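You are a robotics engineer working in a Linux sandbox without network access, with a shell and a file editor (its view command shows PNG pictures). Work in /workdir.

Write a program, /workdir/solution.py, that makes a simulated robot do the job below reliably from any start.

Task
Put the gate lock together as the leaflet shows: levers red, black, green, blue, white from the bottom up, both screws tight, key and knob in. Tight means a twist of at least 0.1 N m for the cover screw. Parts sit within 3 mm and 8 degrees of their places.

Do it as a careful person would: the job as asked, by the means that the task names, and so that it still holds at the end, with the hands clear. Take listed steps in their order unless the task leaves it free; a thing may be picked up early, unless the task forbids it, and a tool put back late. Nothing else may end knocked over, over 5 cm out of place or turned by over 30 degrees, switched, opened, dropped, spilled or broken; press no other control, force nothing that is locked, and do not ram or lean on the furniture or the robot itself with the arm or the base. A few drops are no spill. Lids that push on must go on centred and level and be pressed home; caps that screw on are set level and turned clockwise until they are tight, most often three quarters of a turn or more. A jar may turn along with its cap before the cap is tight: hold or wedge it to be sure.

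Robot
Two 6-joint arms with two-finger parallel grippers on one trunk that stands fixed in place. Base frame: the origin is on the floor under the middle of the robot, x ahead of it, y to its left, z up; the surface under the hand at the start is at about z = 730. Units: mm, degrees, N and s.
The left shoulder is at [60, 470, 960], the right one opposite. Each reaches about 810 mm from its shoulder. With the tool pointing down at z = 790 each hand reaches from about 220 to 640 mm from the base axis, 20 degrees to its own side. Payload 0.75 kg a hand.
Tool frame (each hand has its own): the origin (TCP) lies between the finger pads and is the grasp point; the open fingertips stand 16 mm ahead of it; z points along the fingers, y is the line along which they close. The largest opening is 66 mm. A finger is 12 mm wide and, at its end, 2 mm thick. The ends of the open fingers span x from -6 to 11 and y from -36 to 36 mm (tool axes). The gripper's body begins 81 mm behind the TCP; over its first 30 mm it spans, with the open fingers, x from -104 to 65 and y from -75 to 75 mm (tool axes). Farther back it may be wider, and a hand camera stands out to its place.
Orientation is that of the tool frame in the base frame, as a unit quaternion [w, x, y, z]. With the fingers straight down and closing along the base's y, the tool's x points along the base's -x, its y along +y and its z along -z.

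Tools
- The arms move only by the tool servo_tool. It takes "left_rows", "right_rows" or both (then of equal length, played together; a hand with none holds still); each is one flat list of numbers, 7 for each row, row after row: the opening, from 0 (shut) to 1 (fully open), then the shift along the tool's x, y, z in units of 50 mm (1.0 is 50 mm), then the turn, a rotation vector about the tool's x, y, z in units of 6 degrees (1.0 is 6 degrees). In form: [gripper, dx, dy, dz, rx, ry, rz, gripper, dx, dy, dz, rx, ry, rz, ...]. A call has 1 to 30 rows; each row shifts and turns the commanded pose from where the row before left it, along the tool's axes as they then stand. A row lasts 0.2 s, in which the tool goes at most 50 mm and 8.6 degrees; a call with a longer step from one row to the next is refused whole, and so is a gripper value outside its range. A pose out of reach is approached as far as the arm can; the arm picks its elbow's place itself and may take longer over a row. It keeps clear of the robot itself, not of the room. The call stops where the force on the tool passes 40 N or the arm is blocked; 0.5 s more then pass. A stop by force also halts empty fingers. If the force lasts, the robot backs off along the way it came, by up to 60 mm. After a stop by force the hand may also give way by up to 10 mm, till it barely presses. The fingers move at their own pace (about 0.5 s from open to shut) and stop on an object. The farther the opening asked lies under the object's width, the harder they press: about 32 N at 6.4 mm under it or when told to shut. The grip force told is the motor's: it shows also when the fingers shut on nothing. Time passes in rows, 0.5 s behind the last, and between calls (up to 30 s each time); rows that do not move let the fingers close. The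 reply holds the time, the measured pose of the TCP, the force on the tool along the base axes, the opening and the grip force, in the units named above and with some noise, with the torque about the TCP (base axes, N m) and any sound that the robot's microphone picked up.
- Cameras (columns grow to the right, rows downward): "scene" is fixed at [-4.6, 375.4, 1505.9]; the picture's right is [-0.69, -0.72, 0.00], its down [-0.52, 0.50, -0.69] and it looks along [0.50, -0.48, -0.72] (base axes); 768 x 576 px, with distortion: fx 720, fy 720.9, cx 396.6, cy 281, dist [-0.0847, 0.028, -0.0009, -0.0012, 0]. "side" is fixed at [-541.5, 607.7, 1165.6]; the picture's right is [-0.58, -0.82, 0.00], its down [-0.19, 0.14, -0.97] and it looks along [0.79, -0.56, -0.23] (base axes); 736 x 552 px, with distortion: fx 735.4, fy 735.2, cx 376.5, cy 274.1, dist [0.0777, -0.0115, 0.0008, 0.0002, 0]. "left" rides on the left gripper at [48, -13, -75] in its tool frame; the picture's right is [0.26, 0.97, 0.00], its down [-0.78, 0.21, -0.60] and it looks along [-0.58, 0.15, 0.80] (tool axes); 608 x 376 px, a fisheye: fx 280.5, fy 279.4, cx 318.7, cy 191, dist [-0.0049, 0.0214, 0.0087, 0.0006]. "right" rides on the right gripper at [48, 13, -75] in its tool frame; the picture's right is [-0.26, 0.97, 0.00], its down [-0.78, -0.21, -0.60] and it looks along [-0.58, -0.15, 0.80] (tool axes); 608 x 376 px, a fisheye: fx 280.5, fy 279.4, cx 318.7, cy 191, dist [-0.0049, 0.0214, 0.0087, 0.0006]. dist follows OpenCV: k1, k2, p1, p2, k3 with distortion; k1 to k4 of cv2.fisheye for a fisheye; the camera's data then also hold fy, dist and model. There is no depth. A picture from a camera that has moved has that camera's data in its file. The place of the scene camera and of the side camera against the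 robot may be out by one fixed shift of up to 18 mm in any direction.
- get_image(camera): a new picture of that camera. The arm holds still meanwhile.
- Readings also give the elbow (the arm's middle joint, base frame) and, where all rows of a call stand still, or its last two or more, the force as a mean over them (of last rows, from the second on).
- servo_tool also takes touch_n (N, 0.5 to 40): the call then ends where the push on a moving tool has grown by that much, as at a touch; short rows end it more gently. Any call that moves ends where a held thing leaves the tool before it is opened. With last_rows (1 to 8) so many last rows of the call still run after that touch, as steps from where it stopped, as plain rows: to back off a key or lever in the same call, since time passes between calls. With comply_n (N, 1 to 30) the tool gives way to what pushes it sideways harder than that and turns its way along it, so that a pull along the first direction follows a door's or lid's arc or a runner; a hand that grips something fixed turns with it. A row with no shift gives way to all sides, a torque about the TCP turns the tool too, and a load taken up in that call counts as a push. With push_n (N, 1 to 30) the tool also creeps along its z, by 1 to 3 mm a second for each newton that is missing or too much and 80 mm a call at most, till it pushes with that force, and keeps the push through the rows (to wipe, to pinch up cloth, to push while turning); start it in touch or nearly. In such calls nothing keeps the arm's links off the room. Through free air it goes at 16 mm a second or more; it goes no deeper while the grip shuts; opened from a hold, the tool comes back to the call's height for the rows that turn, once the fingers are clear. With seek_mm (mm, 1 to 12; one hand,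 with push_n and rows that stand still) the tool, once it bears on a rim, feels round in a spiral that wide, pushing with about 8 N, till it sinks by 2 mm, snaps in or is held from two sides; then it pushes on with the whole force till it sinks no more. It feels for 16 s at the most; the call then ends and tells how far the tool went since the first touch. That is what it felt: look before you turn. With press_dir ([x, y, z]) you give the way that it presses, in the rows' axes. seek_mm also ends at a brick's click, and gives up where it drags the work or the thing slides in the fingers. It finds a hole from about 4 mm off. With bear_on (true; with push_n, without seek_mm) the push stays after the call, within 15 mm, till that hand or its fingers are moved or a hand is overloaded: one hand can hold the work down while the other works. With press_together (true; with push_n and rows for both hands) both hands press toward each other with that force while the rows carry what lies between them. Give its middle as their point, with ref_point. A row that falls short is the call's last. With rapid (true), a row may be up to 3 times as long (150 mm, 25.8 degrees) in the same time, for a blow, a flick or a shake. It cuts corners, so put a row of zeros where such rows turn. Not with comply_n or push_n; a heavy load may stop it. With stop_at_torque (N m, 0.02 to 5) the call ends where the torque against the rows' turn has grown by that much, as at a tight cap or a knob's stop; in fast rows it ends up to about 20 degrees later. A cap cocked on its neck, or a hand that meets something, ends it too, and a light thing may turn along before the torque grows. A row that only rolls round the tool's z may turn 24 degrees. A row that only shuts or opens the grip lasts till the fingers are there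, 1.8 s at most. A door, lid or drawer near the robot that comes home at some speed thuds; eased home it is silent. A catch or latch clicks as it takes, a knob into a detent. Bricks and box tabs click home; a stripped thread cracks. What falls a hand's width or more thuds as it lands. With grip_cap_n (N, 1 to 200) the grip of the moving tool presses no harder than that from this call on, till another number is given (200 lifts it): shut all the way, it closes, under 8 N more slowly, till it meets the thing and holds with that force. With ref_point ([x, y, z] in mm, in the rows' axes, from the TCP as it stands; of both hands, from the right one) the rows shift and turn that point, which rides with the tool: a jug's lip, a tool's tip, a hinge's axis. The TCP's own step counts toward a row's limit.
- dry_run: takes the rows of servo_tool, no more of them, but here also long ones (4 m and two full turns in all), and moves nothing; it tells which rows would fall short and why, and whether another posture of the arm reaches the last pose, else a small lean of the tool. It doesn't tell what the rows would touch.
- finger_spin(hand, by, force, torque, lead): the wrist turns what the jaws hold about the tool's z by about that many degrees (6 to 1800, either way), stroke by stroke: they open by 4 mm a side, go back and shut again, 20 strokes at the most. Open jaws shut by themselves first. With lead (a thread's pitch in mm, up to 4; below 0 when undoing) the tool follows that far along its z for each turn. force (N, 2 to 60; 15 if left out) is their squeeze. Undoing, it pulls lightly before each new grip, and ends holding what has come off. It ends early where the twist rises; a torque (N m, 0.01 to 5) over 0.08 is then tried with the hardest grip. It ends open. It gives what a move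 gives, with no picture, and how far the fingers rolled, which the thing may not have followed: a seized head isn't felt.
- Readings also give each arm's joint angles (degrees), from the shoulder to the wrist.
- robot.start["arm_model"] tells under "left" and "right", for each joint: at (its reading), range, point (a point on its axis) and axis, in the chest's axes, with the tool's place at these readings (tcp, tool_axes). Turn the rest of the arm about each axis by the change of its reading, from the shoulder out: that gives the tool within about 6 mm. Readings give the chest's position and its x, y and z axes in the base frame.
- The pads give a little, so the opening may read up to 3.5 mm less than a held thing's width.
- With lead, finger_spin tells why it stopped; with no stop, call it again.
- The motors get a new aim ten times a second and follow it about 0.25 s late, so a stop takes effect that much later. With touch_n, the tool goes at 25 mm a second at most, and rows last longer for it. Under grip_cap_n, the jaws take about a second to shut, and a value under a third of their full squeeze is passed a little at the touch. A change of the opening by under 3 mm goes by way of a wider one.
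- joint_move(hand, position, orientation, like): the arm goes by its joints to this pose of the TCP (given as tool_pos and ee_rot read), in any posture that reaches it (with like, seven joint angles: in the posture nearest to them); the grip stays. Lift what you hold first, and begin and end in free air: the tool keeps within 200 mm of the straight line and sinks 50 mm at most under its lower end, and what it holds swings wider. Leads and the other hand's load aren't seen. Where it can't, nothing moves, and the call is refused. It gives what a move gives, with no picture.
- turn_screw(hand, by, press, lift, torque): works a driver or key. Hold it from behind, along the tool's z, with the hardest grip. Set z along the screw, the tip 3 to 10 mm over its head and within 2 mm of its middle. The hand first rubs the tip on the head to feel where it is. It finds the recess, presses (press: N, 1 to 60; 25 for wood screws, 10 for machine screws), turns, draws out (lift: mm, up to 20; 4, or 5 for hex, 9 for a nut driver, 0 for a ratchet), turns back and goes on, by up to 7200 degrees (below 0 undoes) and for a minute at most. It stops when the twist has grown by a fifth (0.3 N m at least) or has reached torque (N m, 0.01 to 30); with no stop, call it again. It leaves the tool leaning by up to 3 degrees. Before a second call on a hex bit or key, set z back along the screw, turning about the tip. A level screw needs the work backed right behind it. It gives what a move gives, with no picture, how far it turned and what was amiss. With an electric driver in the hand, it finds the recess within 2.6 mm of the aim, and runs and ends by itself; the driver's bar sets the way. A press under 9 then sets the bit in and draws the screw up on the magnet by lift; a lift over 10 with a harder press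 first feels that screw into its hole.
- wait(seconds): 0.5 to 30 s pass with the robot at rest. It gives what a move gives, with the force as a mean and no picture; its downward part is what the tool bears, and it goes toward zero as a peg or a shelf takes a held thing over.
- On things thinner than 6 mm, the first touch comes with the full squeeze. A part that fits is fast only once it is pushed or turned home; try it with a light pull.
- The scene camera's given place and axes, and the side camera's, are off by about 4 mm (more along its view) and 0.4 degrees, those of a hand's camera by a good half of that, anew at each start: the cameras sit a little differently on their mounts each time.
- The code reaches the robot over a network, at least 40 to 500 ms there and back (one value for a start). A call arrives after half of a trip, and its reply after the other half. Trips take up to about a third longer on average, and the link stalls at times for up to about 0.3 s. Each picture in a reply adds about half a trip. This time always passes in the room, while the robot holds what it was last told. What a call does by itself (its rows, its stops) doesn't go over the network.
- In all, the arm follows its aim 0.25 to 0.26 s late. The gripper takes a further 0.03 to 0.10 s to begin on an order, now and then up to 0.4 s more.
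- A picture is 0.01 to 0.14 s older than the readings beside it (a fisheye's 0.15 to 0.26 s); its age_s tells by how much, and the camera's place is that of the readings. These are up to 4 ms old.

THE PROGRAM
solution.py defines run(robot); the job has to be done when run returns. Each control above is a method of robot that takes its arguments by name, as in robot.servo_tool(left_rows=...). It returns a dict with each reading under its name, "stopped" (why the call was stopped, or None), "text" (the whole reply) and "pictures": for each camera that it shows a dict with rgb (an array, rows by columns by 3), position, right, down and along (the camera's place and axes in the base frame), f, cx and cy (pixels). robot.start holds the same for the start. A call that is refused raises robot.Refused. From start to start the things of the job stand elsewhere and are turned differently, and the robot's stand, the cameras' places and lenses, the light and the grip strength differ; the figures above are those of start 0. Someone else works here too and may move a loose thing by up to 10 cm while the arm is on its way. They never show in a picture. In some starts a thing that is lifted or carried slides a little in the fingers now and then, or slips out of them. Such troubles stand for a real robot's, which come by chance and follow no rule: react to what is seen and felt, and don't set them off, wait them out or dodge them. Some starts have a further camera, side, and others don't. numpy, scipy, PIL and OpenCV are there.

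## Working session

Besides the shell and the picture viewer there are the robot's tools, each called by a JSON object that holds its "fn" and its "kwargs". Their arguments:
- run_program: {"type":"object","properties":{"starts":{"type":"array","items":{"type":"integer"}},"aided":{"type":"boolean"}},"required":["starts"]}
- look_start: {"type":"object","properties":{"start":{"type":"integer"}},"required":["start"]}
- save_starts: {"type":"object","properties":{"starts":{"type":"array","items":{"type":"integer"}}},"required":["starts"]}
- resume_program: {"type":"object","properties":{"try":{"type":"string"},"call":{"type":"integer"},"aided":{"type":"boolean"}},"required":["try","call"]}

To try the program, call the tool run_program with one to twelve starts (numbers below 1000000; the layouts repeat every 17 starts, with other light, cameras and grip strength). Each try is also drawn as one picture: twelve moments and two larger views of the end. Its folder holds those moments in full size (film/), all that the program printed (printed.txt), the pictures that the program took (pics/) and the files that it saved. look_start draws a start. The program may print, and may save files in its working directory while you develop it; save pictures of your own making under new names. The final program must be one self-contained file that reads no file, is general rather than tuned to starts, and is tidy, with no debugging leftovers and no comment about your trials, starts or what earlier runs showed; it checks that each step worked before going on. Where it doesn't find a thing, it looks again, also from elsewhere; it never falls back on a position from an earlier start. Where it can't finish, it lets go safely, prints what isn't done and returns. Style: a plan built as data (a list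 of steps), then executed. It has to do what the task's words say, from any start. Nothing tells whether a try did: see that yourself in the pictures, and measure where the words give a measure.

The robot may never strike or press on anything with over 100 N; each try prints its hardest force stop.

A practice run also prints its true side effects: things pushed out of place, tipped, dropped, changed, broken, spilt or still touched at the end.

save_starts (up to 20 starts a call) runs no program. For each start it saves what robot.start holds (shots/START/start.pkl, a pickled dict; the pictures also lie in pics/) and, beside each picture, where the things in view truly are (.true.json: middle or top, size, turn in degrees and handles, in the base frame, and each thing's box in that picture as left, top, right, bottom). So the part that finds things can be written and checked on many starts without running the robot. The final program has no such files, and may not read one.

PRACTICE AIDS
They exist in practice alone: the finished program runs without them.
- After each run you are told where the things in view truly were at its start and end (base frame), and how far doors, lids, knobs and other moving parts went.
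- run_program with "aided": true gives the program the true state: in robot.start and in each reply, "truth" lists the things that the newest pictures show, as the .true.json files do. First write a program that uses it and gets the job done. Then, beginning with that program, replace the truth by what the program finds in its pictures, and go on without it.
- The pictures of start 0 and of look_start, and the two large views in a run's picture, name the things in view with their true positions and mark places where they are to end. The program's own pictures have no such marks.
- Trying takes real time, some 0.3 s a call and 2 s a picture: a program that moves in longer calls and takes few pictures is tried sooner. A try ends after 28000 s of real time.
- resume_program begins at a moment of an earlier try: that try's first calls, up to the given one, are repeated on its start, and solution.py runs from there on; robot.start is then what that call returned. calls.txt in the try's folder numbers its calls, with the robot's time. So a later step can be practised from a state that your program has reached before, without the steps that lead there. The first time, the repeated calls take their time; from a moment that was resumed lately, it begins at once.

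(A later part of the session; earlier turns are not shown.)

```bash
cd /workdir; cat src/30_vision.py
```

```text
# ---------------------------------------------------------------- pictures and edge fitting

def sample(image, pixels):
    pixels = pixels.astype(np.float32)
    return cv2.remap(image, pixels[..., 0], pixels[..., 1], cv2.INTER_LINEAR, borderMode=cv2.BORDER_REPLICATE)


class Picture:
    """A fisheye picture from a hand, with the arm's state when it was taken."""

    def __init__(self, arm, data):
        self.arm, self.q, self.width = arm, arm.q.copy(), arm.width
        self.data, self.rgb = data, data["rgb"]
        self.focal, self.centre = np.array([data["f"], data["fy"]]), np.array([data["cx"], data["cy"]])
        self.distortion = data["dist"]
        self.image = cv2.GaussianBlur(np.sqrt(self.rgb.astype(np.float32) + 6) * 16, (0, 0), 0.6)
        self.responses = self.materials = None
        self.update()

    def update(self):
        """Take over the arm's newest calibration."""
        self.tool = self.arm.true_pose(self.q)
        self.pose = self.tool @ self.arm.mount
        self.eye = self.pose[:3, 3]

    def project(self, points):
        local = (points - self.eye) @ self.pose[:3, :3]
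        radius = np.hypot(local[..., 0], local[..., 1]) + 1e-9
        theta = np.arctan2(radius, local[..., 2])
        t, (k1, k2, k3, k4) = theta * theta, self.distortion
        scale = theta * (1 + t * (k1 + t * (k2 + t * (k3 + t * k4)))) / radius
        return local[..., :2] * scale[..., None] * self.focal + self.centre

    def rays(self, pixels):
        flat = (pixels - self.centre) / self.focal
        radius = np.linalg.norm(flat, axis=-1) + 1e-9
        grid = np.linspace(0, 1.4, 60)
        theta = np.interp(radius, grid * np.polyval([*self.distortion[::-1], 1], grid * grid), grid)
        local = np.concatenate([flat * (np.sin(theta) / radius)[..., None], np.cos(theta)[..., None]], -1)
        return local @ self.pose[:3, :3].T

    def inside(self, pixels):
        height, width = self.rgb.shape[:2]
        u, v = pixels[..., 0], pixels[..., 1]
        return (u > 3) & (u < width - 4) & (v > 3) & (v < height - 4) & (np.hypot(u - width / 2, v - height / 2) < 295)

    def fingers(self):
        return finger_shadows(self.tool, self.width)

    def hidden(self, points, solids):
        """Which points lie behind one of the (shape, pose) pairs."""
        covered = np.zeros(len(points), bool)
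        for shape, pose in solids:
            eye, local = apply(inv(pose), self.eye), apply(inv(pose), points)
            rays, middle = unit(local - eye), shape.middle - eye
            near = ~covered & (np.linalg.norm(np.cross(rays, middle), axis=1) < shape.radius)
            if near.any():
                covered[near] = shape.hides(eye, local[near])
        return covered

    def outline(self, shape, pose, solids):
        """The visible edge points of a shape: in space, in the picture, their normals and their weights."""
        index = shape.seen_edges(apply(inv(pose), self.eye))
        index = index[(shape.lengths[index] > 0) & self.inside(self.project(apply(pose, shape.points[index])))]
        index = index[~self.hidden(apply(pose, shape.points[index]), solids)]
        points = apply(pose, shape.points[index])
        pixels = self.project(points)
        along = (self.project(points + 0.1 * shape.tangents[index] @ pose[:3, :3].T) - pixels) * 10
        weights = np.minimum(np.linalg.norm(along, axis=1) * shape.lengths[index], 4)
        return points, pixels, unit(along)[:, ::-1] * (1, -1), weights

    def gradients(self, points, pivot):
        """How the points move in the picture with a twist about the pivot: n x 2 x 6."""
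        pixels = self.project(points)
        moves = np.stack([(self.project(points + 0.01 * axis) - pixels) * 100 for axis in pivot[:3, :3].T], -1)
        return np.concatenate([moves, np.radians(np.cross(apply(inv(pivot), points)[:, None], moves))], -1)

    def nearest_edges(self, pixels, normals, reach):
        """For each point, how far along its normal the likeliest edge lies, and how clear it is."""
        steps = np.arange(-reach - 1.5, reach + 1.51, 0.5)
        lines = pixels[:, None] + normals[:, None] * steps[:, None]
        along = normals[:, None, ::-1] * (1, -1)
        profile = sum(sample(self.image, lines + k * along) for k in (-1, 0, 1)) / 3
        slope = np.linalg.norm(profile[:, 2:] - profile[:, :-2], axis=2) / math.sqrt(3)
        before, here, after, steps = slope[:, :-2], slope[:, 1:-1], slope[:, 2:], steps[2:-2]
        peak = (here >= after) & (here > before) & (here > 1.25)
        best = (peak * (here / (here + 5)) ** 2 * np.exp(-0.5 * (steps / (0.6 * reach)) ** 2)).argmax(1)
        at = np.arange(len(pixels)), best
        a, b, c = before[at], here[at], after[at]
        return steps[best] + 0.5 * np.clip(0.5 * (a - c) / (a - 2 * b + c - 1e-6), -1, 1), peak[at] * b * b / (b * b + 6)

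    def edge_response(self, level):
        """Edge strength in twelve directions, spread widely (level 0) to not at all (level 2)."""
        if self.responses is None:
            gx, gy = (cv2.Sobel(self.image, cv2.CV_32F, *d, scale=1 / 8) for d in ((1, 0), (0, 1)))
            mean = np.full((1, 3), 1 / 3)
            cos, sin = cv2.transform(gx * gx - gy * gy, mean), cv2.transform(2 * gx * gy, mean)
            size = cv2.magnitude(cos, sin) + 1e-6
            maps = [np.maximum(cos * math.cos(a) + sin * math.sin(a), 0) ** 2 / (size * (size + 9))
                    for a in np.arange(12) * np.pi / 6]
            self.responses = [np.stack([cv2.GaussianBlur(cv2.dilate(m, np.ones((r + 1, r + 1))), (0, 0), 0.5 + r / 2)
                                        for m in maps]) for r in (4, 2, 0)]
        return self.responses[level]


@dataclass
class Fit:
    pose: np.ndarray
    score: float = 0.0              # share of the model's visible edges that the pictures bear out
    support: float = 0.0            # their length in pixels
    information: np.ndarray = None  # about the shape's own axes


@dataclass
class Guess:
    """A shape at a pose that may be off by sigma (mm, degrees) in the pivot's axes."""
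    shape: Shape
    pose: np.ndarray
    pivot: np.ndarray
    sigma: tuple
    solids: list = field(default_factory=list)
    behind_fingers: bool = True

    def moved(self, x):
        return self.pivot @ twist(x) @ inv(self.pivot) @ self.pose

    def outline(self, picture, x):
        solids = self.solids + (picture.fingers() if self.behind_fingers else [])
        return picture.outline(self.shape, self.moved(x), solids)

    def refine(self, pictures, x=np.zeros(6), reaches=(4, 3, 2, 2)):
        """Pull the model's edges onto the nearest ones in the pictures."""
        prior = np.diag(1 / np.array(self.sigma, float) ** 2)
        for reach in reaches:
            rows = []
            for picture in pictures:
                points, pixels, normals, lengths = self.outline(picture, x)
                if len(points) >= 8:
                    pivot = frame(self.pivot[:3, :3], apply(self.pivot, x[:3]))
                    slopes = np.einsum("nk,nkj->nj", normals, picture.gradients(points, pivot))
                    rows.append((slopes, lengths, *picture.nearest_edges(pixels, normals, reach)))
            if not rows:
                return Fit(self.pose)
            slopes, lengths, offsets, clarity = map(np.concatenate, zip(*rows))
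            step = np.zeros(6)
            for width in (0.7, 0.45, 0.3):
                misfit = (offsets - slopes @ step) / (width * reach)
                weights = clarity * lengths * (2 / reach / (1 + misfit**2)) ** 2
                information = slopes.T @ (slopes * weights[:, None])
                step = np.linalg.solve(information + prior, slopes.T @ (weights * offsets) - prior @ x)
            x = np.r_[x[:3] + step[:3], untwist(twist(step) @ twist(x))[3:]]
        support = clarity * lengths @ np.exp(-0.5 * ((offsets - slopes @ step) / 0.6) ** 2)
        carry = adjoint(inv(pivot) @ self.moved(x))
        return Fit(self.moved(x), support / lengths.sum(), support, carry.T @ information @ carry)

    def search(self, pictures, tries=2000, keep=3):
        """Try many poses around the guess against the edge maps, and refine the best few."""
        random, sigma = np.random.default_rng(0), np.array(self.sigma, float)
        views, metric = [], np.zeros((6, 6))
        for picture in pictures:
            points, pixels, normals, lengths = self.outline(picture, np.zeros(6))
            if len(points) >= 8:
                some = random.permutation(len(points))[:max(60, 160 // len(pictures))]
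                moves, normals = picture.gradients(points[some], self.pivot), normals[some]
                direction = np.round(np.arctan2(normals[:, 1], normals[:, 0]) * 12 / np.pi).astype(int) % 12
                views.append((picture, pixels[some] + 0.5, moves, direction, lengths[some] * len(points) / len(some)))
                slopes = np.einsum("nk,nkj->nj", normals, moves)
                metric += slopes.T @ slopes / len(some)
        if not views:
            return Fit(self.pose)
        metric /= len(views)

        def rate(xs, level):
            total = 0
            for picture, pixels, moves, direction, lengths in views:
                response = picture.edge_response(level)
                u, v = (np.clip(pixels[:, k] + xs @ moves[:, k].T, 0, response.shape[2 - k] - 1).astype(int)
                        for k in (0, 1))
                total = total + response[direction, v, u] @ lengths
            return total / sum(view[4].sum() for view in views) - 0.004 * ((xs / sigma) ** 2).sum(1)

        xs = random.normal(size=(tries, 6)) * sigma
        xs[0] = 0
        xs = xs[np.argsort(-rate(xs, 0))[:40]]
        for level, spread in ((0, 3), (0, 2), (1, 1.5), (1, 1), (2, 0.6)):
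            scatter = np.linalg.cholesky(np.linalg.inv(metric * 3 / spread**2 + np.diag(2 / sigma**2)))
            near = xs[:, None] + random.normal(size=(len(xs), 40, 6)) @ scatter.T
            near[:, 0] = xs
            rates = rate(near.reshape(-1, 6), level).reshape(len(xs), -1)
            xs = near[np.arange(len(xs)), rates.argmax(1)][np.argsort(-rates.max(1))]
        distinct = []
        for x in xs:
            if all((x - other) @ metric @ (x - other) > 2 for other in distinct):
                distinct.append(x)
        return max((self.refine(pictures, x) for x in distinct[:keep]), key=lambda fit: fit.score)

    def search_twice(self, picture, wider, margin=0.03):
        """The fit near the guess, unless a wider search finds a clearly better one; few edges tell less."""
        near = self.search([picture])
        far = replace(self, sigma=np.hypot(self.sigma, wider)).search([picture])
        better = far.score > near.score + margin + 16 / (far.support + 1) and far.support > near.support
        return far if better else near
```

```bash
cd /workdir; cat src/50_arm.py src/55_calibration.py
```

```text
# ---------------------------------------------------------------- the arms

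OPENING = 66.0
FINGERTIP = shift(3.8, 0, 16)      # the middle of the fingers' end edges, in the tool's axes
LIFTING_LIMIT = 1.58        # under a greater load the shoulder can hold and lower, but not lift
STILL = np.array([0.04, 0.03, 0.06, 0.06, 0.03, 0.1])      # smaller turns of the joints aren't attempted
# Unknown errors of an arm: joint zeros, give under load, the hand's seat and the shoulder's place.
ERROR_SIGMA = np.r_[1.5, 1.5, 1.5, 3, 3, 3, 0.01, 0.6, 0.6, 1, 1, 0.01, 0.4, 0.4, 0.4, 0.2, 0.2, 0.2, 2, 2, 3]


NO_PAYLOAD = 0.0, (0, 0, 0)


def joint_twists(hand, q, payload=NO_PAYLOAD):
    """The twist that a degree of each joint gives (6 x 6, base axes), and the load that each bears.

    The payload is a mass in kg and its place in the tool's axes.
    """
    frames = joint_frames(hand, q)
    axes = np.array([f[:3, k] for f, k in zip(frames, JOINT_AXES)])
    places = np.array([f[:3, 3] for f in frames[:6]])
    masses = ((1, 0.35, places[2]), (3, 0.35, places[4]), (5, 0.8, apply(frames[6], (0, 0, -120))),
              (5, payload[0], apply(frames[6], payload[1])))
    levers = sum(mass * (np.arange(6) <= last)[:, None] * (place - places) for last, mass, place in masses)
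    load = (levers[:, 0] * axes[:, 1] - levers[:, 1] * axes[:, 0]) / 600
    return np.r_[np.radians(np.cross(places, axes)).T, axes.T], load


class Lag:
    """A Kalman filter for how far the soft joints trail their aim.

    Its state: each joint's friction and sag, and the twist by which the robot's own aim lies off ours.
    """
    FRICTION = np.array([0.15, 0.21, 0.15, 0.11, 0.18, 0.1])
    LOADED_FRICTION = np.array([0.0, 0.57, 0.45, 0.4, 0.45, 0.0])
    SAG = np.array([0.0, 1.25, 0.7, 1.0, 1.0, 0.0])
    JITTER = np.repeat([0.35, 0.12], 3)

    def __init__(self, hand):
        self.hand, self.payload = hand, NO_PAYLOAD
        self.state = np.r_[np.ones(6), -self.SAG, np.zeros(6)]
        self.covariance = np.diag(np.repeat([0.15, 0.15, 0], 6) ** 2)

    def terms(self, q, direction):
        twists, load = joint_twists(self.hand, q, self.payload)
        friction = direction * (self.FRICTION + self.LOADED_FRICTION * np.abs(load))
        steady = np.linalg.solve(twists.T @ twists + 1e-3 * np.eye(6), twists.T)
        return np.c_[np.diag(friction), np.diag(load), steady]

    def predict(self, q, direction):
        return np.clip(self.terms(q, direction) @ self.state, -5, 5)

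    def take_up(self, payload):
        self.covariance[:12, :12] += np.eye(12) * (0.15 * (payload[0] - self.payload[0])) ** 2
        self.payload = payload

    def lose_aim(self, q):
        """The robot's aim is only known to within the joints' friction."""
        spread = joint_twists(self.hand, q)[0] * (0.15, 0.4, 0.3, 0.1, 0.15, 0.1)
        self.covariance[12:], self.covariance[:, 12:] = 0, 0
        self.covariance[12:, 12:] = spread @ spread.T

    def wander(self, pose, sigma):
        spread = adjoint(pose) * sigma
        self.covariance[12:, 12:] += spread @ spread.T

    def learn(self, q, direction, lag):
        """From the joints that were meant to move. Returns the twist by which our aim is to be set right."""
        terms, lag = self.terms(q, direction)[direction != 0], lag[direction != 0]
        jitter = terms[:, 12:] @ adjoint(forward(self.hand, q)) * self.JITTER
        spread = self.covariance @ terms.T
        gain = spread @ np.linalg.inv(terms @ spread + jitter @ jitter.T + 0.03**2 * np.eye(len(terms)))
        self.state += gain @ np.clip(lag - terms @ self.state, -3, 3)
        self.covariance -= gain @ spread.T
        self.covariance = (self.covariance + self.covariance.T) / 2
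        offset, self.state[12:] = self.state[12:].copy(), 0
        return twist(-offset)


class Arm:
    """One arm. Joint angles are as the readings tell them; poses are true ones, after calibration."""

    def __init__(self, robot, hand):
        self.robot, self.hand = robot, hand
        self.errors = np.zeros(len(ERROR_SIGMA))
        self.read(robot.start)
        self.given_mount = inv(forward(hand, self.q)) @ self.camera_pose(robot.start["pictures"][hand])
        self.mount = self.given_mount
        self.opening, self.held, self.held_width, self.as_gripped = OPENING, None, 0, None
        self.table_colour = None
        self.lag = Lag(hand)
        self.guess_aim()
        self.first_picture = Picture(self, robot.start["pictures"][hand])

    @staticmethod
    def camera_pose(data):
        axes = Rotation.from_matrix(np.array([data["right"], data["down"], data["along"]]).T)
        return frame(axes.as_matrix(), data["position"])

    def read(self, reply):
        """The joint readings are coarse; the tool's position refines them."""
        q = np.delete(reply[self.hand + "_joint angles"], 2) * JOINT_SIGNS[self.hand]
        pose = forward(self.hand, q)
        slopes = (adjoint(shift(*-pose[:3, 3])) @ joint_twists(self.hand, q)[0])[:3]
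        misfit = np.array(reply[self.hand + "_tool_pos"]) - pose[:3, 3]
        self.q = q + slopes.T @ np.linalg.solve(slopes @ slopes.T + 2 * np.eye(3), misfit)
        self.width = reply[self.hand + "_width"]
        self.force = np.array(reply[self.hand + "_force"])
        self.twist = -np.dot(reply[self.hand + "_wrist_torque"], pose[:3, 2])
        self.reply = reply

    def look(self):
        """A picture is older than its readings, so the arm first gets time to come to rest."""
        time.sleep(0.4)
        data = self.robot.get_image(camera=self.hand)["pictures"][self.hand]
        self.q = inverse(self.hand, self.camera_pose(data) @ inv(self.given_mount))
        return Picture(self, data)

    def true_pose(self, q):
        e = self.errors
        bent = q + e[:6] + e[6:12] * joint_twists(self.hand, q)[1]
        return shift(*e[18:]) @ forward(self.hand, bent) @ twist(e[12:18])

    def error_twists(self, q):
        """The twist of the tool that each of the errors gives, in base axes."""
        twists, load = joint_twists(self.hand, q)
        return np.c_[twists, twists * load, adjoint(self.true_pose(q)), np.eye(6)[:, :3]]

    @property
    def pose(self):
        return self.true_pose(self.q)

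    def joints(self, pose):
        e = self.errors
        bent = inverse(self.hand, shift(*-e[18:]) @ pose @ inv(twist(e[12:18])))
        return bent - e[:6] - e[6:12] * joint_twists(self.hand, bent - e[:6])[1]

    def load(self, pose, payload):
        return joint_twists(self.hand, self.joints(pose), payload)[1][1]

    def offset_to(self, pose):
        return pose[:3, 3] - self.pose[:3, 3]

    def aim_for(self, q):
        return q + self.lag.predict(q, self.direction)

    def guess_aim(self):
        """At the start and after a stop the arm has sunk from its aim until friction holds it."""
        self.direction = np.array([0, 0.9, 0.6, 0, 0, 0])
        self.lag.lose_aim(self.q)
        self.aim = self.aim_for(self.q)

    def row_count(self, start, goal, pace=49):
        step = untwist(inv(forward(self.hand, start)) @ forward(self.hand, goal))
        return step, max(1, math.ceil(max(np.linalg.norm(step[:3]) / pace, np.linalg.norm(step[3:]) / 8.5)))

    def rows_to(self, aim):
        step, count = self.row_count(self.aim, aim)
        if count > 1:
            return [row for part in np.linspace(self.aim, aim, count + 1)[1:] for row in self.rows_to(part)]
        self.aim = aim
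        self.lag.wander(forward(self.hand, aim), np.repeat([math.hypot(0.27, np.linalg.norm(step[:3]) / 90), 0.04], 3))
        return [np.r_[step[:3] / 50, step[3:] / 6]]

    def play(self, rows, **options):
        """Returns why the robot stopped, or None."""
        for k in range(0, len(rows), 30):
            flat = [float(value) for row in rows[k:k + 30] for value in (self.opening / OPENING, *row)]
            self.read(self.robot.servo_tool(**{self.hand + "_rows": flat}, **options))
            if self.reply["stopped"]:
                self.guess_aim()
                return self.reply["stopped"]
        return "the arm didn't follow" if np.abs(self.aim - self.q).max() > 12 else None

    def send(self, aims, rest=0, **options):
        return self.play([row for aim in aims for row in self.rows_to(aim)] + [np.zeros(6)] * rest, **options)

    def roll(self, degrees, pace=24, **options):
        """Turn only the last joint."""
        count = math.ceil(abs(degrees) / pace)
        self.aim = self.aim + np.eye(6)[5] * degrees
        self.lag.wander(self.pose, np.repeat([0.27, 0.04], 3) * math.sqrt(count))
        return self.play([np.eye(6)[5] * degrees / count / 6] * count, **options)

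    def follow(self, path, pace=45, rest=0, free=True):
        """Go through joint angles at pace mm a row, taking up each joint's friction where it turns back.

        A move through free air also teaches how the joints lag.
        """
        q, aims, run = self.q, [], np.zeros(6)
        for goal in path:
            change = goal - q
            self.direction = np.sign(change) * (np.abs(change) > STILL)
            run = np.where(run * change > 0, run, 0) + change
            count = self.row_count(q, goal, pace)[1]
            aims += list(np.linspace(self.aim_for(q), self.aim_for(goal), count + 1)[1:])
            q = goal
        stopped = self.send(aims, rest)
        miss = np.linalg.norm((forward(self.hand, q) - forward(self.hand, self.q))[:3, 3])
        straining = self.direction[1] < 0 and self.load(self.pose, self.lag.payload) > LIFTING_LIMIT - 0.06
        if not stopped and (miss < 1.8 or free and not straining):
            stuck = (run + self.q - q) * self.direction < 0.03
            correction = self.lag.learn(self.q, self.direction, self.aim - self.q + 0.08 * stuck * self.direction)
            self.aim = inverse(self.hand, correction @ forward(self.hand, self.aim))
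        return stopped

    def line(self, *poses, **options):
        """Move along straight lines through the poses."""
        path, here = [], self.pose
        for pose in poses:
            step = untwist(inv(here) @ pose)
            count = max(1, math.ceil(np.linalg.norm(step[:3]) / 44))
            path += [self.joints(here @ twist(step * k / count)) for k in range(1, count + 1)]
            here = pose
        return self.follow(path, **options)

    def hold(self, thing, width=0):
        self.held, self.held_width, self.as_gripped = thing, width, thing and thing.local
        self.lag.take_up(NO_PAYLOAD if thing is None else thing.payload(thing.local))

    def grip(self, opening):
        self.opening = float(np.clip(opening, 0, OPENING))
        return self.send([], rest=1)


class Glide:
    """A way straight down for a point of the tool. A slight tilt fades out on it, so that no joint comes to stick."""
    BRISK = np.array([0.2, 0.3, 0.7, 0.5, 0.7])     # the least turns that the joints follow well
    RATE, TOP = 0.18, 22                            # degrees of tilt for each mm of height, up to this height

    def __init__(self, arm, goal, pivot=FINGERTIP):
        self.arm, self.pivot = arm, pivot[:3, 3]

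        def briskness(tilt):
            self.tilt = tilt
            low, high, top = (arm.joints(self.above(goal, height)) for height in (0, 5, self.TOP))
            change = (low - high)[:5] / self.BRISK
            return min(change[1], *np.abs(change)) + min(0, *top - JOINT_LOW, *JOINT_HIGH - top)

        self.tilt = max(circle(0, 0, self.RATE, 16), key=briskness)

    def above(self, goal, height):
        point, tilt = apply(goal, self.pivot), min(height, self.TOP) * self.tilt
        return shift(*point + height * UP) @ twist(np.r_[0, 0, 0, tilt, 0]) @ shift(*-point) @ goal

    def offset(self, goal):
        return apply(goal, self.pivot) - apply(self.arm.pose, self.pivot)


# ---------------------------------------------------------------- calibration

UNEXPLAINED = np.array([0.3, 0.3, 0.3, 0.2, 0.2, 0.2])   # what the arm's model leaves over, at the tool


def seat_camera(arm, pictures):
    """Find where the camera sits on the hand: the open fingers are what stays dark in all its pictures."""
    picture = Picture(arm, dict(pictures[0].data, rgb=np.max([picture.rgb for picture in pictures], 0)))
    guess = Guess(finger_pair(picture.width), picture.tool, picture.pose, (3, 3, 3, 0.2, 0.2, 0.2), behind_fingers=False)
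    fits = [guess.refine([picture], np.r_[start, 0, 0, 0], (16, 12, 8, 5, 3, 2, 2))
            for start in itertools.product((-4.5, 0, 4.5), repeat=3)]
    arm.mount = inv(max(fits, key=lambda fit: fit.score).pose) @ picture.pose


@dataclass(eq=False)
class Landmark:
    """A thing while it lies level at a known height and isn't moved."""
    pose: np.ndarray


class Calibration:
    """Least squares over all sightings of landmarks, for the arms' errors and the landmarks' places."""

    def __init__(self, arms):
        self.arms, self.sightings = list(arms), []
        self.covariance = np.diag(np.tile(ERROR_SIGMA, len(self.arms)) ** 2)

    def columns(self, arm):
        return np.arange(len(ERROR_SIGMA)) + self.arms.index(arm) * len(ERROR_SIGMA)

    def doubt(self, picture, pose):
        """How far off a thing at this pose may seem in the picture, in its own axes."""
        slopes = adjoint(inv(pose)) @ picture.arm.error_twists(picture.q)
        columns = self.columns(picture.arm)
        return np.sqrt(np.diag(slopes @ self.covariance[np.ix_(columns, columns)] @ slopes.T)
                       + adjoint(inv(pose) @ picture.tool) ** 2 @ UNEXPLAINED**2)

    def add(self, picture, landmark, fit):
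        seen, information = inv(picture.tool) @ fit.pose, fit.information / 4
        carry = adjoint(seen)
        slack = carry.T @ np.diag(UNEXPLAINED**-2) @ carry
        weight = information - information @ np.linalg.solve(information + slack, information)
        self.sightings.append((picture.arm, picture.q, landmark, seen, weight))

    def solve(self, rounds=2):
        landmarks = list(dict.fromkeys(sighting[2] for sighting in self.sightings))
        count, level = len(self.covariance), [0, 1, 5]
        prior = np.r_[np.tile(ERROR_SIGMA, len(self.arms)) ** -2, np.full(3 * len(landmarks), 1e-4)]
        for _ in range(rounds):
            errors = np.concatenate([arm.errors for arm in self.arms] + [np.zeros(3 * len(landmarks))])
            rows = []
            for arm, q, landmark, seen, weight in self.sightings:
                back = inv(landmark.pose)
                rows.append((np.r_[self.columns(arm), count + 3 * landmarks.index(landmark) + np.arange(3)],
                             np.c_[adjoint(back) @ arm.error_twists(q), -np.eye(6)[:, level]],
                             untwist(back @ arm.true_pose(q) @ seen), weight))
            step = None
            for _ in range(4):
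                normal, gradient = np.diag(prior), prior * errors
                for columns, slopes, misfit, weight in rows:
                    left = np.zeros(6) if step is None else misfit + slopes @ step[columns]
                    weighted = slopes.T @ weight / (1 + left @ weight @ left / 12)
                    normal[np.ix_(columns, columns)] += weighted @ slopes
                    gradient[columns] += weighted @ misfit
                step = -np.linalg.solve(normal, gradient)
            for arm in self.arms:
                arm.errors = arm.errors + step[self.columns(arm)]
            for landmark, (x, y, yaw) in zip(landmarks, step[count:].reshape(-1, 3)):
                landmark.pose = landmark.pose @ shift(x, y) @ turn("z", yaw)
        self.covariance = np.linalg.inv(normal)[:count, :count]
```

```bash
cd /workdir; cat src/60_parts.py src/65_finding.py src/70_scene.py
```

```text
# ---------------------------------------------------------------- parts and how to hold them

ANY_TURN = tuple(range(0, 360, 15))
LEANS = (-20, -10, 0, 7, 14, 21, 28, 35, 42, 49, 56)


@dataclass(eq=False)
class Grasp:
    pose: np.ndarray    # of the tool, in the part's axes
    width: float
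    cost: float


def grasps(point, width, azimuths=(0, 180), leans=LEANS, depth=0, floor=0.0, best=5, cost=0):
    """Fingertips at a depth past a point of the part; at azimuth 0 they close along y and lean toward x."""
    x, y, z = point
    return [Grasp(shift(x, y, max(z, floor + 5 * abs(math.sin(math.radians(lean))))) @ turn("z", azimuth)
                  @ turn("y", -lean) @ DOWN @ shift(z=depth) @ inv(FINGERTIP), width,
                  cost + (abs(lean - best) / 25) ** 3)
            for azimuth in azimuths for lean in leans]


@dataclass(eq=False)
class Thing:
    name: str
    shape: Shape
    grasps: list = field(default_factory=list)
    turns: tuple = (0,)             # turns about its z that leave it the same
    rests: tuple = (frame(),)       # how it may stand on the table or on its stand
    wobble: tuple = 0               # how far from such a rest it may be
    nearly_round: bool = False      # its turn shows only from close by
    mass: float = 0.0
    centre: tuple = (0, 0, 0)       # of its mass
    stand: object = None            # the thing that it may stick in
    holder: object = None           # the arm or the thing that carries it
    local: np.ndarray = None        # its pose on the holder, else in the base frame
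    landmark: Landmark = None
    last_seen: np.ndarray = None    # where it was when it was lost
    home: np.ndarray = None         # where it was found
    turned: float = 0               # how far it was screwed in
    fitted: list = field(default_factory=list)      # the parts that were seated in it

    @property
    def pose(self):
        """None while it isn't known."""
        if self.holder is None:
            return self.local
        carrier = self.holder.pose
        return None if carrier is None else carrier @ self.local

    def put(self, pose, holder=None):
        self.holder = holder
        self.local = pose if holder is None else inv(holder.pose) @ pose

    def lose(self):
        if self.pose is not None:
            self.last_seen = apply(self.pose, self.shape.middle)
        self.holder = self.local = self.landmark = None

    def pieces(self, pose):
        """The corners and the kind of each of its pieces, and of those of the parts in it."""
        return ([(apply(pose, rings.reshape(-1, 3)), kind) for rings, kind in self.shape.pieces]
                + [piece for part in self.fitted for piece in part.pieces(pose @ part.local)])

    def carries(self, other):
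        return other is self or isinstance(other.holder, Thing) and self.carries(other.holder)

    def distance(self, a, b):
        return np.linalg.norm((apply(a, self.shape.middle) - apply(b, self.shape.middle))[:2])

    def alike(self, a, b):
        """Whether two poses differ by less than a fit can make up for."""
        points = self.shape.corners
        return any(np.abs(apply(a, points) - apply(b @ turn("z", degrees), points)).max() < 8 + self.shape.radius / 8
                   for degrees in self.turns)

    def payload(self, in_hand):
        return self.mass, apply(in_hand, self.centre)


LEVERS = {"red": (5.9, -2), "black": (1.4, -7), "green": (4.4, -4), "blue": (2.8, -8), "white": (7.3, -3)}


def lock_parts():
    """Everything that is looked for, the most striking first."""
    wall_grasps = [grasp for x in (-40, -20, 20, 40) for y in (-58, 58)
                   for grasp in grasps((x, y, 19), 4, leans=LEANS[:7])]
    lever_grasps = (grasps((12, 0, -1), 30, floor=-0.8)
                    + grasps((9.5, -3, 0), 41.1, (90, 270), LEANS[:-3], floor=-0.8, cost=2))
    key_grasps = grasps((0, 0, 68), 5.8, (90, 270), depth=-9, best=15) + grasps((0, 0, 68), 35.7, depth=4, cost=3)
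    on_stand, block = (shift(z=14), frame()), Thing("key block", KEY_BLOCK, turns=(0, 180))
    return [
        Thing("case", CASE, wall_grasps),
        *(Thing(colour + " lever", lever(colour, *form), lever_grasps, rests=on_stand, mass=0.05, centre=(25, 0, 2))
          for colour, form in LEVERS.items()),
        Thing("cover", COVER, grasps((-18, 32, 4.5), 32, (210, 30), LEANS[:7], floor=3.4), rests=on_stand,
              wobble=(0, 0, 4, 4, 4, 0), mass=0.45),
        Thing("bolt", BOLT, grasps((31, 0, 15), 25.4), mass=0.33, centre=(35, 0, 10)),
        Thing("latch", LATCH, grasps((37, 0, 17), 17.5), mass=0.2, centre=(17, 0, 9)),
        Thing("knob", KNOB, grasps((0, 0, 57), 46, range(0, 90, 15), depth=5, best=28), (0, 90, 180, 270),
              wobble=(0, 0, 4, 3, 3, 0), nearly_round=True, mass=0.3, centre=(0, 0, 55)),
        block,
        Thing("key", KEY, key_grasps, rests=(), wobble=(0, 0, 1, 2, 2, 0), mass=0.05, centre=(0, 0, 40), stand=block),
        Thing("follower", FOLLOWER, grasps((0, 0, 19), 20.4, ANY_TURN), nearly_round=True, mass=0.06),
        Thing("ring", RING, grasps((0, 0, 4), 18.4, (0,), floor=1.5), ANY_TURN),
        *(Thing(name, SCREW, grasps((0, 0, 21.5), 11, (0,), depth=3, best=10), ANY_TURN)
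          for name in ("first screw", "second screw"))]


@functools.cache
def hand_points(width):
    """Points on the fingers and the gripper's body, for clearances."""
    tip, root = finger_pieces(1)[0][0][::-1]
    outline = [np.r_[ring, (ring + np.roll(ring, 1, 0))[1::2] / 2] for ring in (tip, root)]
    finger = np.concatenate([outline[0] + (outline[1] - outline[0]) * d / 73
                             for d in (0, 3, 6, 9, 12, 16, 20, 25, 31, 38, 48, 60, 73)]) + (0, width / 2, 0)
    rail = itertools.product((-24, 24), range(-75, 76, 15), (-78,))
    cameras = [(x, y, z) for x, z in ((40, -80), (55, -73), (66, -85), (-45, -88), (-75, -108), (-112, -98))
               for y in (-26, -13, 0, 13, 26)]
    wrist = itertools.product((-30, 30), (-30, 0, 30), (-110, -140, -170, -200))
    return np.r_[finger, finger * (1, -1, 1), [*rail, *cameras, *wrist]]


# ---------------------------------------------------------------- finding things by their colours

CELL = 2
MAP_CORNER, MAP_SIZE = np.array([160, -720]), np.array([304, 592])


def colours(picture):
    """Logarithms of the brightness, and of red and blue against green."""
    red, green, blue = cv2.split(np.log(cv2.GaussianBlur(picture.rgb.astype(np.float32), (0, 0), 0.6) + 4))
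    return cv2.merge([green, red - green, blue - green])


def table_colour(pictures):
    """The commonest colour in the middle of the table."""
    points = np.array(list(itertools.product(range(260, 640, 10), range(-520, 330, 10), [TABLE])))
    found = []
    for picture in pictures:
        pixels = picture.project(points)
        pixels = pixels[picture.inside(pixels) & ~picture.hidden(points, picture.fingers())].astype(int)
        found.append(colours(picture)[pixels[:, 1], pixels[:, 0]])
    return np.median(np.concatenate(found), 0)


def materials(picture):
    """How much each pixel looks like each material, from 0 to 255."""
    light, red, blue = cv2.split(colours(picture) - picture.arm.table_colour)
    grey = rescale(blue, 0.06, 0.13) * rescale(blue, 0.5, 0.38) * rescale(red, -0.4, -0.3) * rescale(red, 0.3, 0.15)
    glare = rescale(picture.rgb.min(2).astype(np.float32), 190, 230)
    maps = {
        "anything": np.ones_like(light),
        "table": rescale(np.hypot(red, blue), 0.09, 0.05),
        "wood": rescale(np.hypot(red - 0.08, blue + 0.09), 0.09, 0.05),
        "ground": rescale(np.hypot(red - 0.03, (blue + 0.03) / 1.2), 0.14, 0.09) * (1 - glare),
        "dark": grey * rescale(light, 0.5, 0.1),
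        "steel": np.maximum(grey * rescale(light, -1.3, -0.8), glare),
        "brass": np.maximum(rescale(blue, -0.15, -0.27) * rescale(red, 0.4, 0.3), 0.7 * glare),
        "red": rescale(red, 0.2, 0.35),
        "green": rescale(red, -0.28, -0.42) * rescale(blue, 0.2, 0.05),
        "blue": rescale(blue, 0.33, 0.45),
        "white": np.maximum(grey, glare) * rescale(light, 0.1, 0.3),
        "black": grey * rescale(light, 0.2, 0)}
    return {name: (255 * value).astype(np.uint8) for name, value in maps.items()}


def clear_pixels(picture, solids):
    """The pixels that show neither the lens's rim nor one of the solids."""
    height, width = picture.rgb.shape[:2]
    clear = picture.inside(np.mgrid[:width, :height].T).astype(np.uint8, order="C")
    for shape, pose in solids:
        for rings, _ in shape.pieces:
            corners = rings.reshape(-1, 3)
            points = apply(pose, (corners[:, None] + corners[::len(corners) // 8 + 1]).reshape(-1, 3) / 2)
            points = np.r_[points, apply(pose, corners)]
            points = points[unit(points - picture.eye) @ picture.pose[:3, 2] > 0.1]
            if len(points):
                cv2.fillConvexPoly(clear, cv2.convexHull(picture.project(points).round().astype(np.int32)), 0)
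    return cv2.erode(clear, np.ones((5, 5)))


def probes(thing, rest):
    """For each material, points on top of a resting thing; and points around it, where the ground should show."""
    half, middle = int(thing.shape.radius) + 12, apply(rest, thing.shape.middle) * (1, 1, 0)
    pieces = sorted(((points - middle, kind) for points, kind in thing.pieces(rest)),
                    key=lambda piece: piece[0][:, 2].max())
    top = np.zeros((2 * half, 2 * half), np.uint8)
    for number, (points, _) in enumerate(pieces, 1):
        cv2.fillConvexPoly(top, cv2.convexHull((points[:, 1::-1] + half).round().astype(np.int32)), number)
    heights = np.array([0] + [points[:, 2].max() - 0.15 * np.ptp(points[:, 2]) for points, _ in pieces])[top]
    ground = "table" if pieces[0][1] == "wood" else "ground"
    kinds = np.array([ground] + [kind for _, kind in pieces])[top]
    heights[top == 0] = np.median(heights[top > 0])
    near = cv2.distanceTransform((top == 0).astype(np.uint8), cv2.DIST_L2, 3) < 8
    random, groups = np.random.default_rng(0), {}
    for kind in sorted(set(kinds.flat) - {"hole", "pit"}):
        margin = 7 if kind == ground else 3
        cells = np.argwhere(cv2.erode((kinds == kind).astype(np.uint8), np.ones((margin, margin))) * near)
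        cells = random.permutation(cells)[:36]
        if len(cells):
            groups[kind] = np.c_[cells - half, heights[tuple(cells.T)]]
    return groups, middle


class TopView:
    """Pictures laid together as seen from above, on planes at any height; the solids are left out."""

    def __init__(self, pictures, solids):
        self.views, self.sums = [], {}
        for picture in pictures:
            picture.materials = picture.materials or materials(picture)
            self.views.append((picture, clear_pixels(picture, solids + picture.fingers())))

    def sum(self, material, height):
        if (material, height) not in self.sums:
            cells = np.mgrid[:MAP_SIZE[0]:8, :MAP_SIZE[1]:8].transpose(1, 2, 0) + 3.5
            points = np.insert(MAP_CORNER + CELL * cells, 2, TABLE + height, axis=2)
            total, size = 0, tuple(MAP_SIZE[::-1])
            for picture, clear in self.views:
                steepness = np.maximum(-unit(points - picture.eye)[..., 2], 0).astype(np.float32)
                total = total + (sample(picture.materials[material] * clear, cv2.resize(picture.project(points), size))
                                 * cv2.resize(steepness**4 / 255, size))
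            self.sums[material, height] = total
        return self.sums[material, height]

    def share(self, material, height, unseen=0.0):
        return (self.sum(material, height) + 0.03 * unseen) / (self.sum("anything", height) + 0.03)

    def match(self, thing, rest, yaws):
        """For each yaw, a map of how well the colours agree with the thing's middle lying in each cell."""
        groups, middle = probes(thing, rest)
        pad, (rows, columns) = int(1.5 * thing.shape.radius + 18) // CELL + 1, MAP_SIZE
        layer = functools.cache(lambda kind, height: np.pad(self.share(kind, height, 0.3), pad))
        for yaw in yaws:
            agreement = 1
            for kind, points in groups.items():
                total = np.zeros(MAP_SIZE, np.float32)
                for i, j, height in np.round(apply(turn("z", yaw), points) / (CELL, CELL, 4)).astype(int):
                    total += layer(kind, 4 * height)[pad + i:pad + i + rows, pad + j:pad + j + columns]
                agreement = agreement * total / len(points)
            yield turn("z", yaw) @ shift(*-middle) @ rest, agreement ** (1 / len(groups))

    def proposals(self, thing):
        """Poses where the colours agree with a thing, each with its agreement, the best first."""
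        found, step = [], yaw_step(thing.shape)
        for rest in thing.rests:
            span = 360 / len(thing.turns) if rest[2, 2] > 0.9 else 360
            for pose, agreement in self.match(thing, rest, np.arange(0, span, step)):
                peaks = np.argwhere((agreement > 0.35) & (agreement == cv2.dilate(agreement, np.ones((9, 9)))))
                found += [(agreement[i, j], shift(*MAP_CORNER + (CELL * i, CELL * j), TABLE) @ pose) for i, j in peaks]
        return sorted(found, key=lambda proposal: -proposal[0])


def yaw_step(shape):
    return np.clip(600 / shape.radius, 5, 15)


def footprints(solids):
    cells = np.zeros(MAP_SIZE, np.uint8)
    for shape, pose in solids:
        corners = np.round((apply(pose, shape.corners)[:, :2] - MAP_CORNER) / CELL).astype(np.int32)
        cv2.fillConvexPoly(cells, cv2.convexHull(corners[:, ::-1].copy()), 1)
    return cells > 0


def gaps(taken):
    """A map of the distance to the nearest taken cell."""
    return CELL * (cv2.distanceTransform((~taken).astype(np.uint8), cv2.DIST_L2, 3) - 0.5)


def look_up(cells, points):
    i, j = np.clip(np.round((points[:, :2] - MAP_CORNER) / CELL).astype(int), 0, MAP_SIZE - 1).T
    return cells[i, j]


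class Clutter:
    """Where the table is bare, and what else stands on it: low wooden stands, and higher things such as tools."""
    middle, radius = np.zeros(3), math.inf

    def __init__(self, pictures, solids):
        view = TopView(pictures, solids)
        bare = cv2.medianBlur(np.minimum(view.share("table", 0), view.share("table", 12)), 3) > 0.5
        other = (view.sum("anything", 12) > 0.05) & ~bare & (gaps(footprints(solids)) > 8)
        wooden = cv2.medianBlur(view.share("ground", 12), 5) > 0.5
        _, regions = cv2.connectedComponents(cv2.morphologyEx(other.astype(np.uint8), cv2.MORPH_OPEN, np.ones((2, 2))))
        beyond = np.isin(regions, np.r_[0, regions[0], regions[-1], regions[:, 0], regions[:, -1]])
        self.gaps = {height: gaps(~beyond & cells) for height, cells in ((14, wooden), (32, ~wooden))}
        standing = footprints([(shape, pose) for shape, pose in solids if abs(pose[2, 3] - TABLE) < 2])
        self.bare = bare | (gaps(standing) < 12) & ~other

    def distance(self, points):
        return np.min([np.maximum(look_up(cells, points), points[:, 2] - TABLE - height)
                       for height, cells in self.gaps.items()], 0)


# ---------------------------------------------------------------- the scene

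FOUND = 0.3     # the least share of its edges that must show for a thing to count as found from afar
SEEN = 0.42     # the same from close by


class Scene:
    """Where everything is, as far as the pictures have shown."""

    def __init__(self, arms):
        self.arms = arms
        self.calibration = Calibration(arms)
        self.things = {thing.name: thing for thing in lock_parts()}
        self.clutter = None

    def solids(self, *but):
        return [(thing.shape, thing.pose) for thing in self.things.values()
                if thing.pose is not None and thing not in but]

    def obstacles(self, *but):
        """The clutter, and all but some things and what they carry."""
        left_out = [other for other in self.things.values() for thing in but if thing and thing.carries(other)]
        return self.solids(*left_out) + ([(self.clutter, frame())] if self.clutter else [])

    @staticmethod
    def clearance(points, solids, least):
        """The distance of the points from the solids, where it is less than the least so far."""
        for shape, pose in solids:
            local = apply(inv(pose), points)
            near = local[np.linalg.norm(local - shape.middle, axis=1) < shape.radius + max(least, 0)]
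            if len(near):
                least = min(least, shape.distance(near).min())
        return least

    def guess(self, thing, picture, slack):
        """A thing may be off by slack about its middle, and by what the calibration leaves open."""
        pose = thing.pose
        pivot = frame(pose[:3, :3] if pose[2, 2] > 0.9 else None, apply(pose, thing.shape.middle))
        sigma = np.hypot(self.calibration.doubt(picture, pivot), slack)
        return Guess(thing.shape, pose, pivot, sigma, self.solids(thing))

    def best_views(self, thing, pictures):
        """The pictures that show a fair part of a thing, each with the length of its edges."""
        solids = self.solids(thing)
        views = [(picture.outline(thing.shape, thing.pose, solids + picture.fingers())[3].sum(), picture)
                 for picture in pictures]
        most = max(length for length, _ in views)
        return sorted((view for view in views if view[0] > 0.2 * most), key=lambda view: -view[0])

    def candidates(self, thing, pictures, wanted):
        """Distinct poses worth a closer look: in its stand, and where the colours agree and there is room."""
        solids, chosen = self.solids(), []
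        for agreement, pose in TopView(pictures, solids).proposals(thing):
            if len(chosen) == 10 or chosen and agreement < 0.75 * chosen[0][0]:
                break
            near = [other for _, other in chosen if thing.distance(pose, other) < thing.shape.radius]
            if (len(near) < 4 and not any(thing.alike(pose, other) for other in near) and wanted(pose)
                    and self.clearance(apply(pose, thing.shape.corners), solids, 0) > -4):
                chosen.append((agreement, pose))
        if thing.stand and thing.stand.pose is not None:
            chosen += [(1, thing.stand.pose @ turn("z", degrees) @ KEY_IN_BLOCK) for degrees in thing.stand.turns]
        return chosen

    def find(self, thing, pictures, wanted=lambda pose: True):
        """Look for a lost thing, and take the candidate that its colours and edges bear out best."""
        slack = np.hypot((2.5, 2.5, 0.3, 0.3, 0.3, yaw_step(thing.shape) / 3), thing.wobble)
        tried = []
        for agreement, pose in self.candidates(thing, pictures, wanted):
            thing.put(pose)
            views = self.best_views(thing, pictures)[:3]
            support = sum(self.guess(thing, picture, slack).search([picture], keep=2).support for _, picture in views)
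            tried.append((support / (40 + sum(length for length, _ in views)), agreement, pose))
        score, _, pose = max(tried, key=lambda entry: entry[0] * entry[1], default=(0, 0, None))
        thing.put(pose if score > FOUND else None)
        if score > FOUND:
            self.settle(thing, pictures, slack)
            if thing.home is None or thing.distance(thing.home, thing.pose) > 50:
                thing.home = thing.pose
        return score > FOUND

    def find_all(self, pictures):
        """The large things go first, to calibrate the arms; then everything is looked for in the sharper views."""
        for least in (60, 0):
            for thing in self.things.values():
                thing.lose()
            for thing in self.things.values():
                if thing.shape.radius > least:
                    self.find(thing, pictures, lambda pose: abs(pose[2, 3] - TABLE - thing.rests[0][2, 3]) < 1)
        self.clutter = Clutter(pictures, self.solids())

    def settle(self, thing, pictures, slack):
        """Fit a found thing in all pictures; a large one that lies level also calibrates the arms."""
        views, rest = [picture for _, picture in self.best_views(thing, pictures)], thing.pose
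        steady = rest[2, 2] > 0.9 and not np.any(thing.wobble)
        if not steady or thing.shape.radius < 30:
            thing.put(self.guess(thing, views[0], slack).search(views[:5]).pose)
            thing.landmark = Landmark(level(thing.pose, rest[2, 3])) if steady else None
            return
        thing.landmark = Landmark(rest)
        for picture in views:
            fit = self.guess(thing, picture, slack).search([picture])
            if fit.score > 0.5 and fit.support > 100:
                self.calibration.add(picture, thing.landmark, fit)
                self.calibration.solve(1)
                thing.put(thing.landmark.pose)
                for other in pictures:
                    other.update()
        for other in self.things.values():
            if other.landmark is not None and other.holder is None:
                other.put(other.landmark.pose)

    def see(self, thing, picture, slack=(2, 2, 0.3, 0.3, 0.3, 2), support=40):
        """Take a resting thing's pose from a picture, and improve the calibration with it."""
        fit = self.guess(thing, picture, slack).search_twice(picture, (6, 6, 0, 0, 0, 5))
        if fit.score < SEEN or fit.support < support:
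            return False
        seen = inv(picture.tool) @ fit.pose
        if thing.landmark is not None and fit.score > SEEN + 0.08:
            if thing.distance(fit.pose, thing.landmark.pose) > 3:
                thing.landmark = Landmark(level(fit.pose, thing.landmark.pose[2, 3]))
            self.calibration.add(picture, thing.landmark, fit)
            self.calibration.solve(1)
            picture.update()
        thing.put(picture.tool @ seen, thing.holder)
        return True

    def see_held(self, thing, picture):
        """Find how a part lies between the fingers; it may have slid or swung."""
        arm = picture.arm
        fit = Guess(thing.shape, picture.tool @ arm.as_gripped, picture.tool @ FINGERTIP, (1, 0.4, 1, 1, 2, 1),
                    self.solids(thing)).search_twice(picture, (4, 0.3, 4, 2, 10, 2))
        if fit.score < SEEN:
            return False
        if np.abs(untwist(inv(picture.tool @ arm.as_gripped) @ fit.pose)).max() > 3:
            arm.as_gripped = inv(picture.tool) @ fit.pose
        thing.put(fit.pose, arm)
        return True

    def see_seated(self, thing, picture):
        """Find how a part lies on its holder, which has just been fitted in this picture, if it shows well enough."""
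        fit = Guess(thing.shape, thing.pose, thing.pose @ shift(*thing.shape.middle), (0.8, 0.8, 0.4, 0.5, 0.5, 1.5),
                    self.solids(thing)).search_twice(picture, (3, 3, 4, 5, 5, 6), 0.07)
        if fit.score > SEEN and fit.support > 80:
            thing.put(fit.pose, thing.holder)

    def see_turn(self, thing, picture):
        """Find how a nearly round part is turned about its own axis."""
        poses = [thing.pose @ turn("z", degrees) for degrees in range(0, 360 // len(thing.turns), 10)]
        fits = [Guess(thing.shape, pose, pose @ shift(*thing.centre), (0.2, 0.2, 0.2, 1, 1, 6),
                      self.solids(thing)).refine([picture], reaches=(3, 2, 2)) for pose in poses]
        fits[0].score += 0.02
        thing.put(max(fits, key=lambda fit: fit.score).pose, thing.holder)
        if thing.holder is picture.arm:
            picture.arm.as_gripped = thing.local
```

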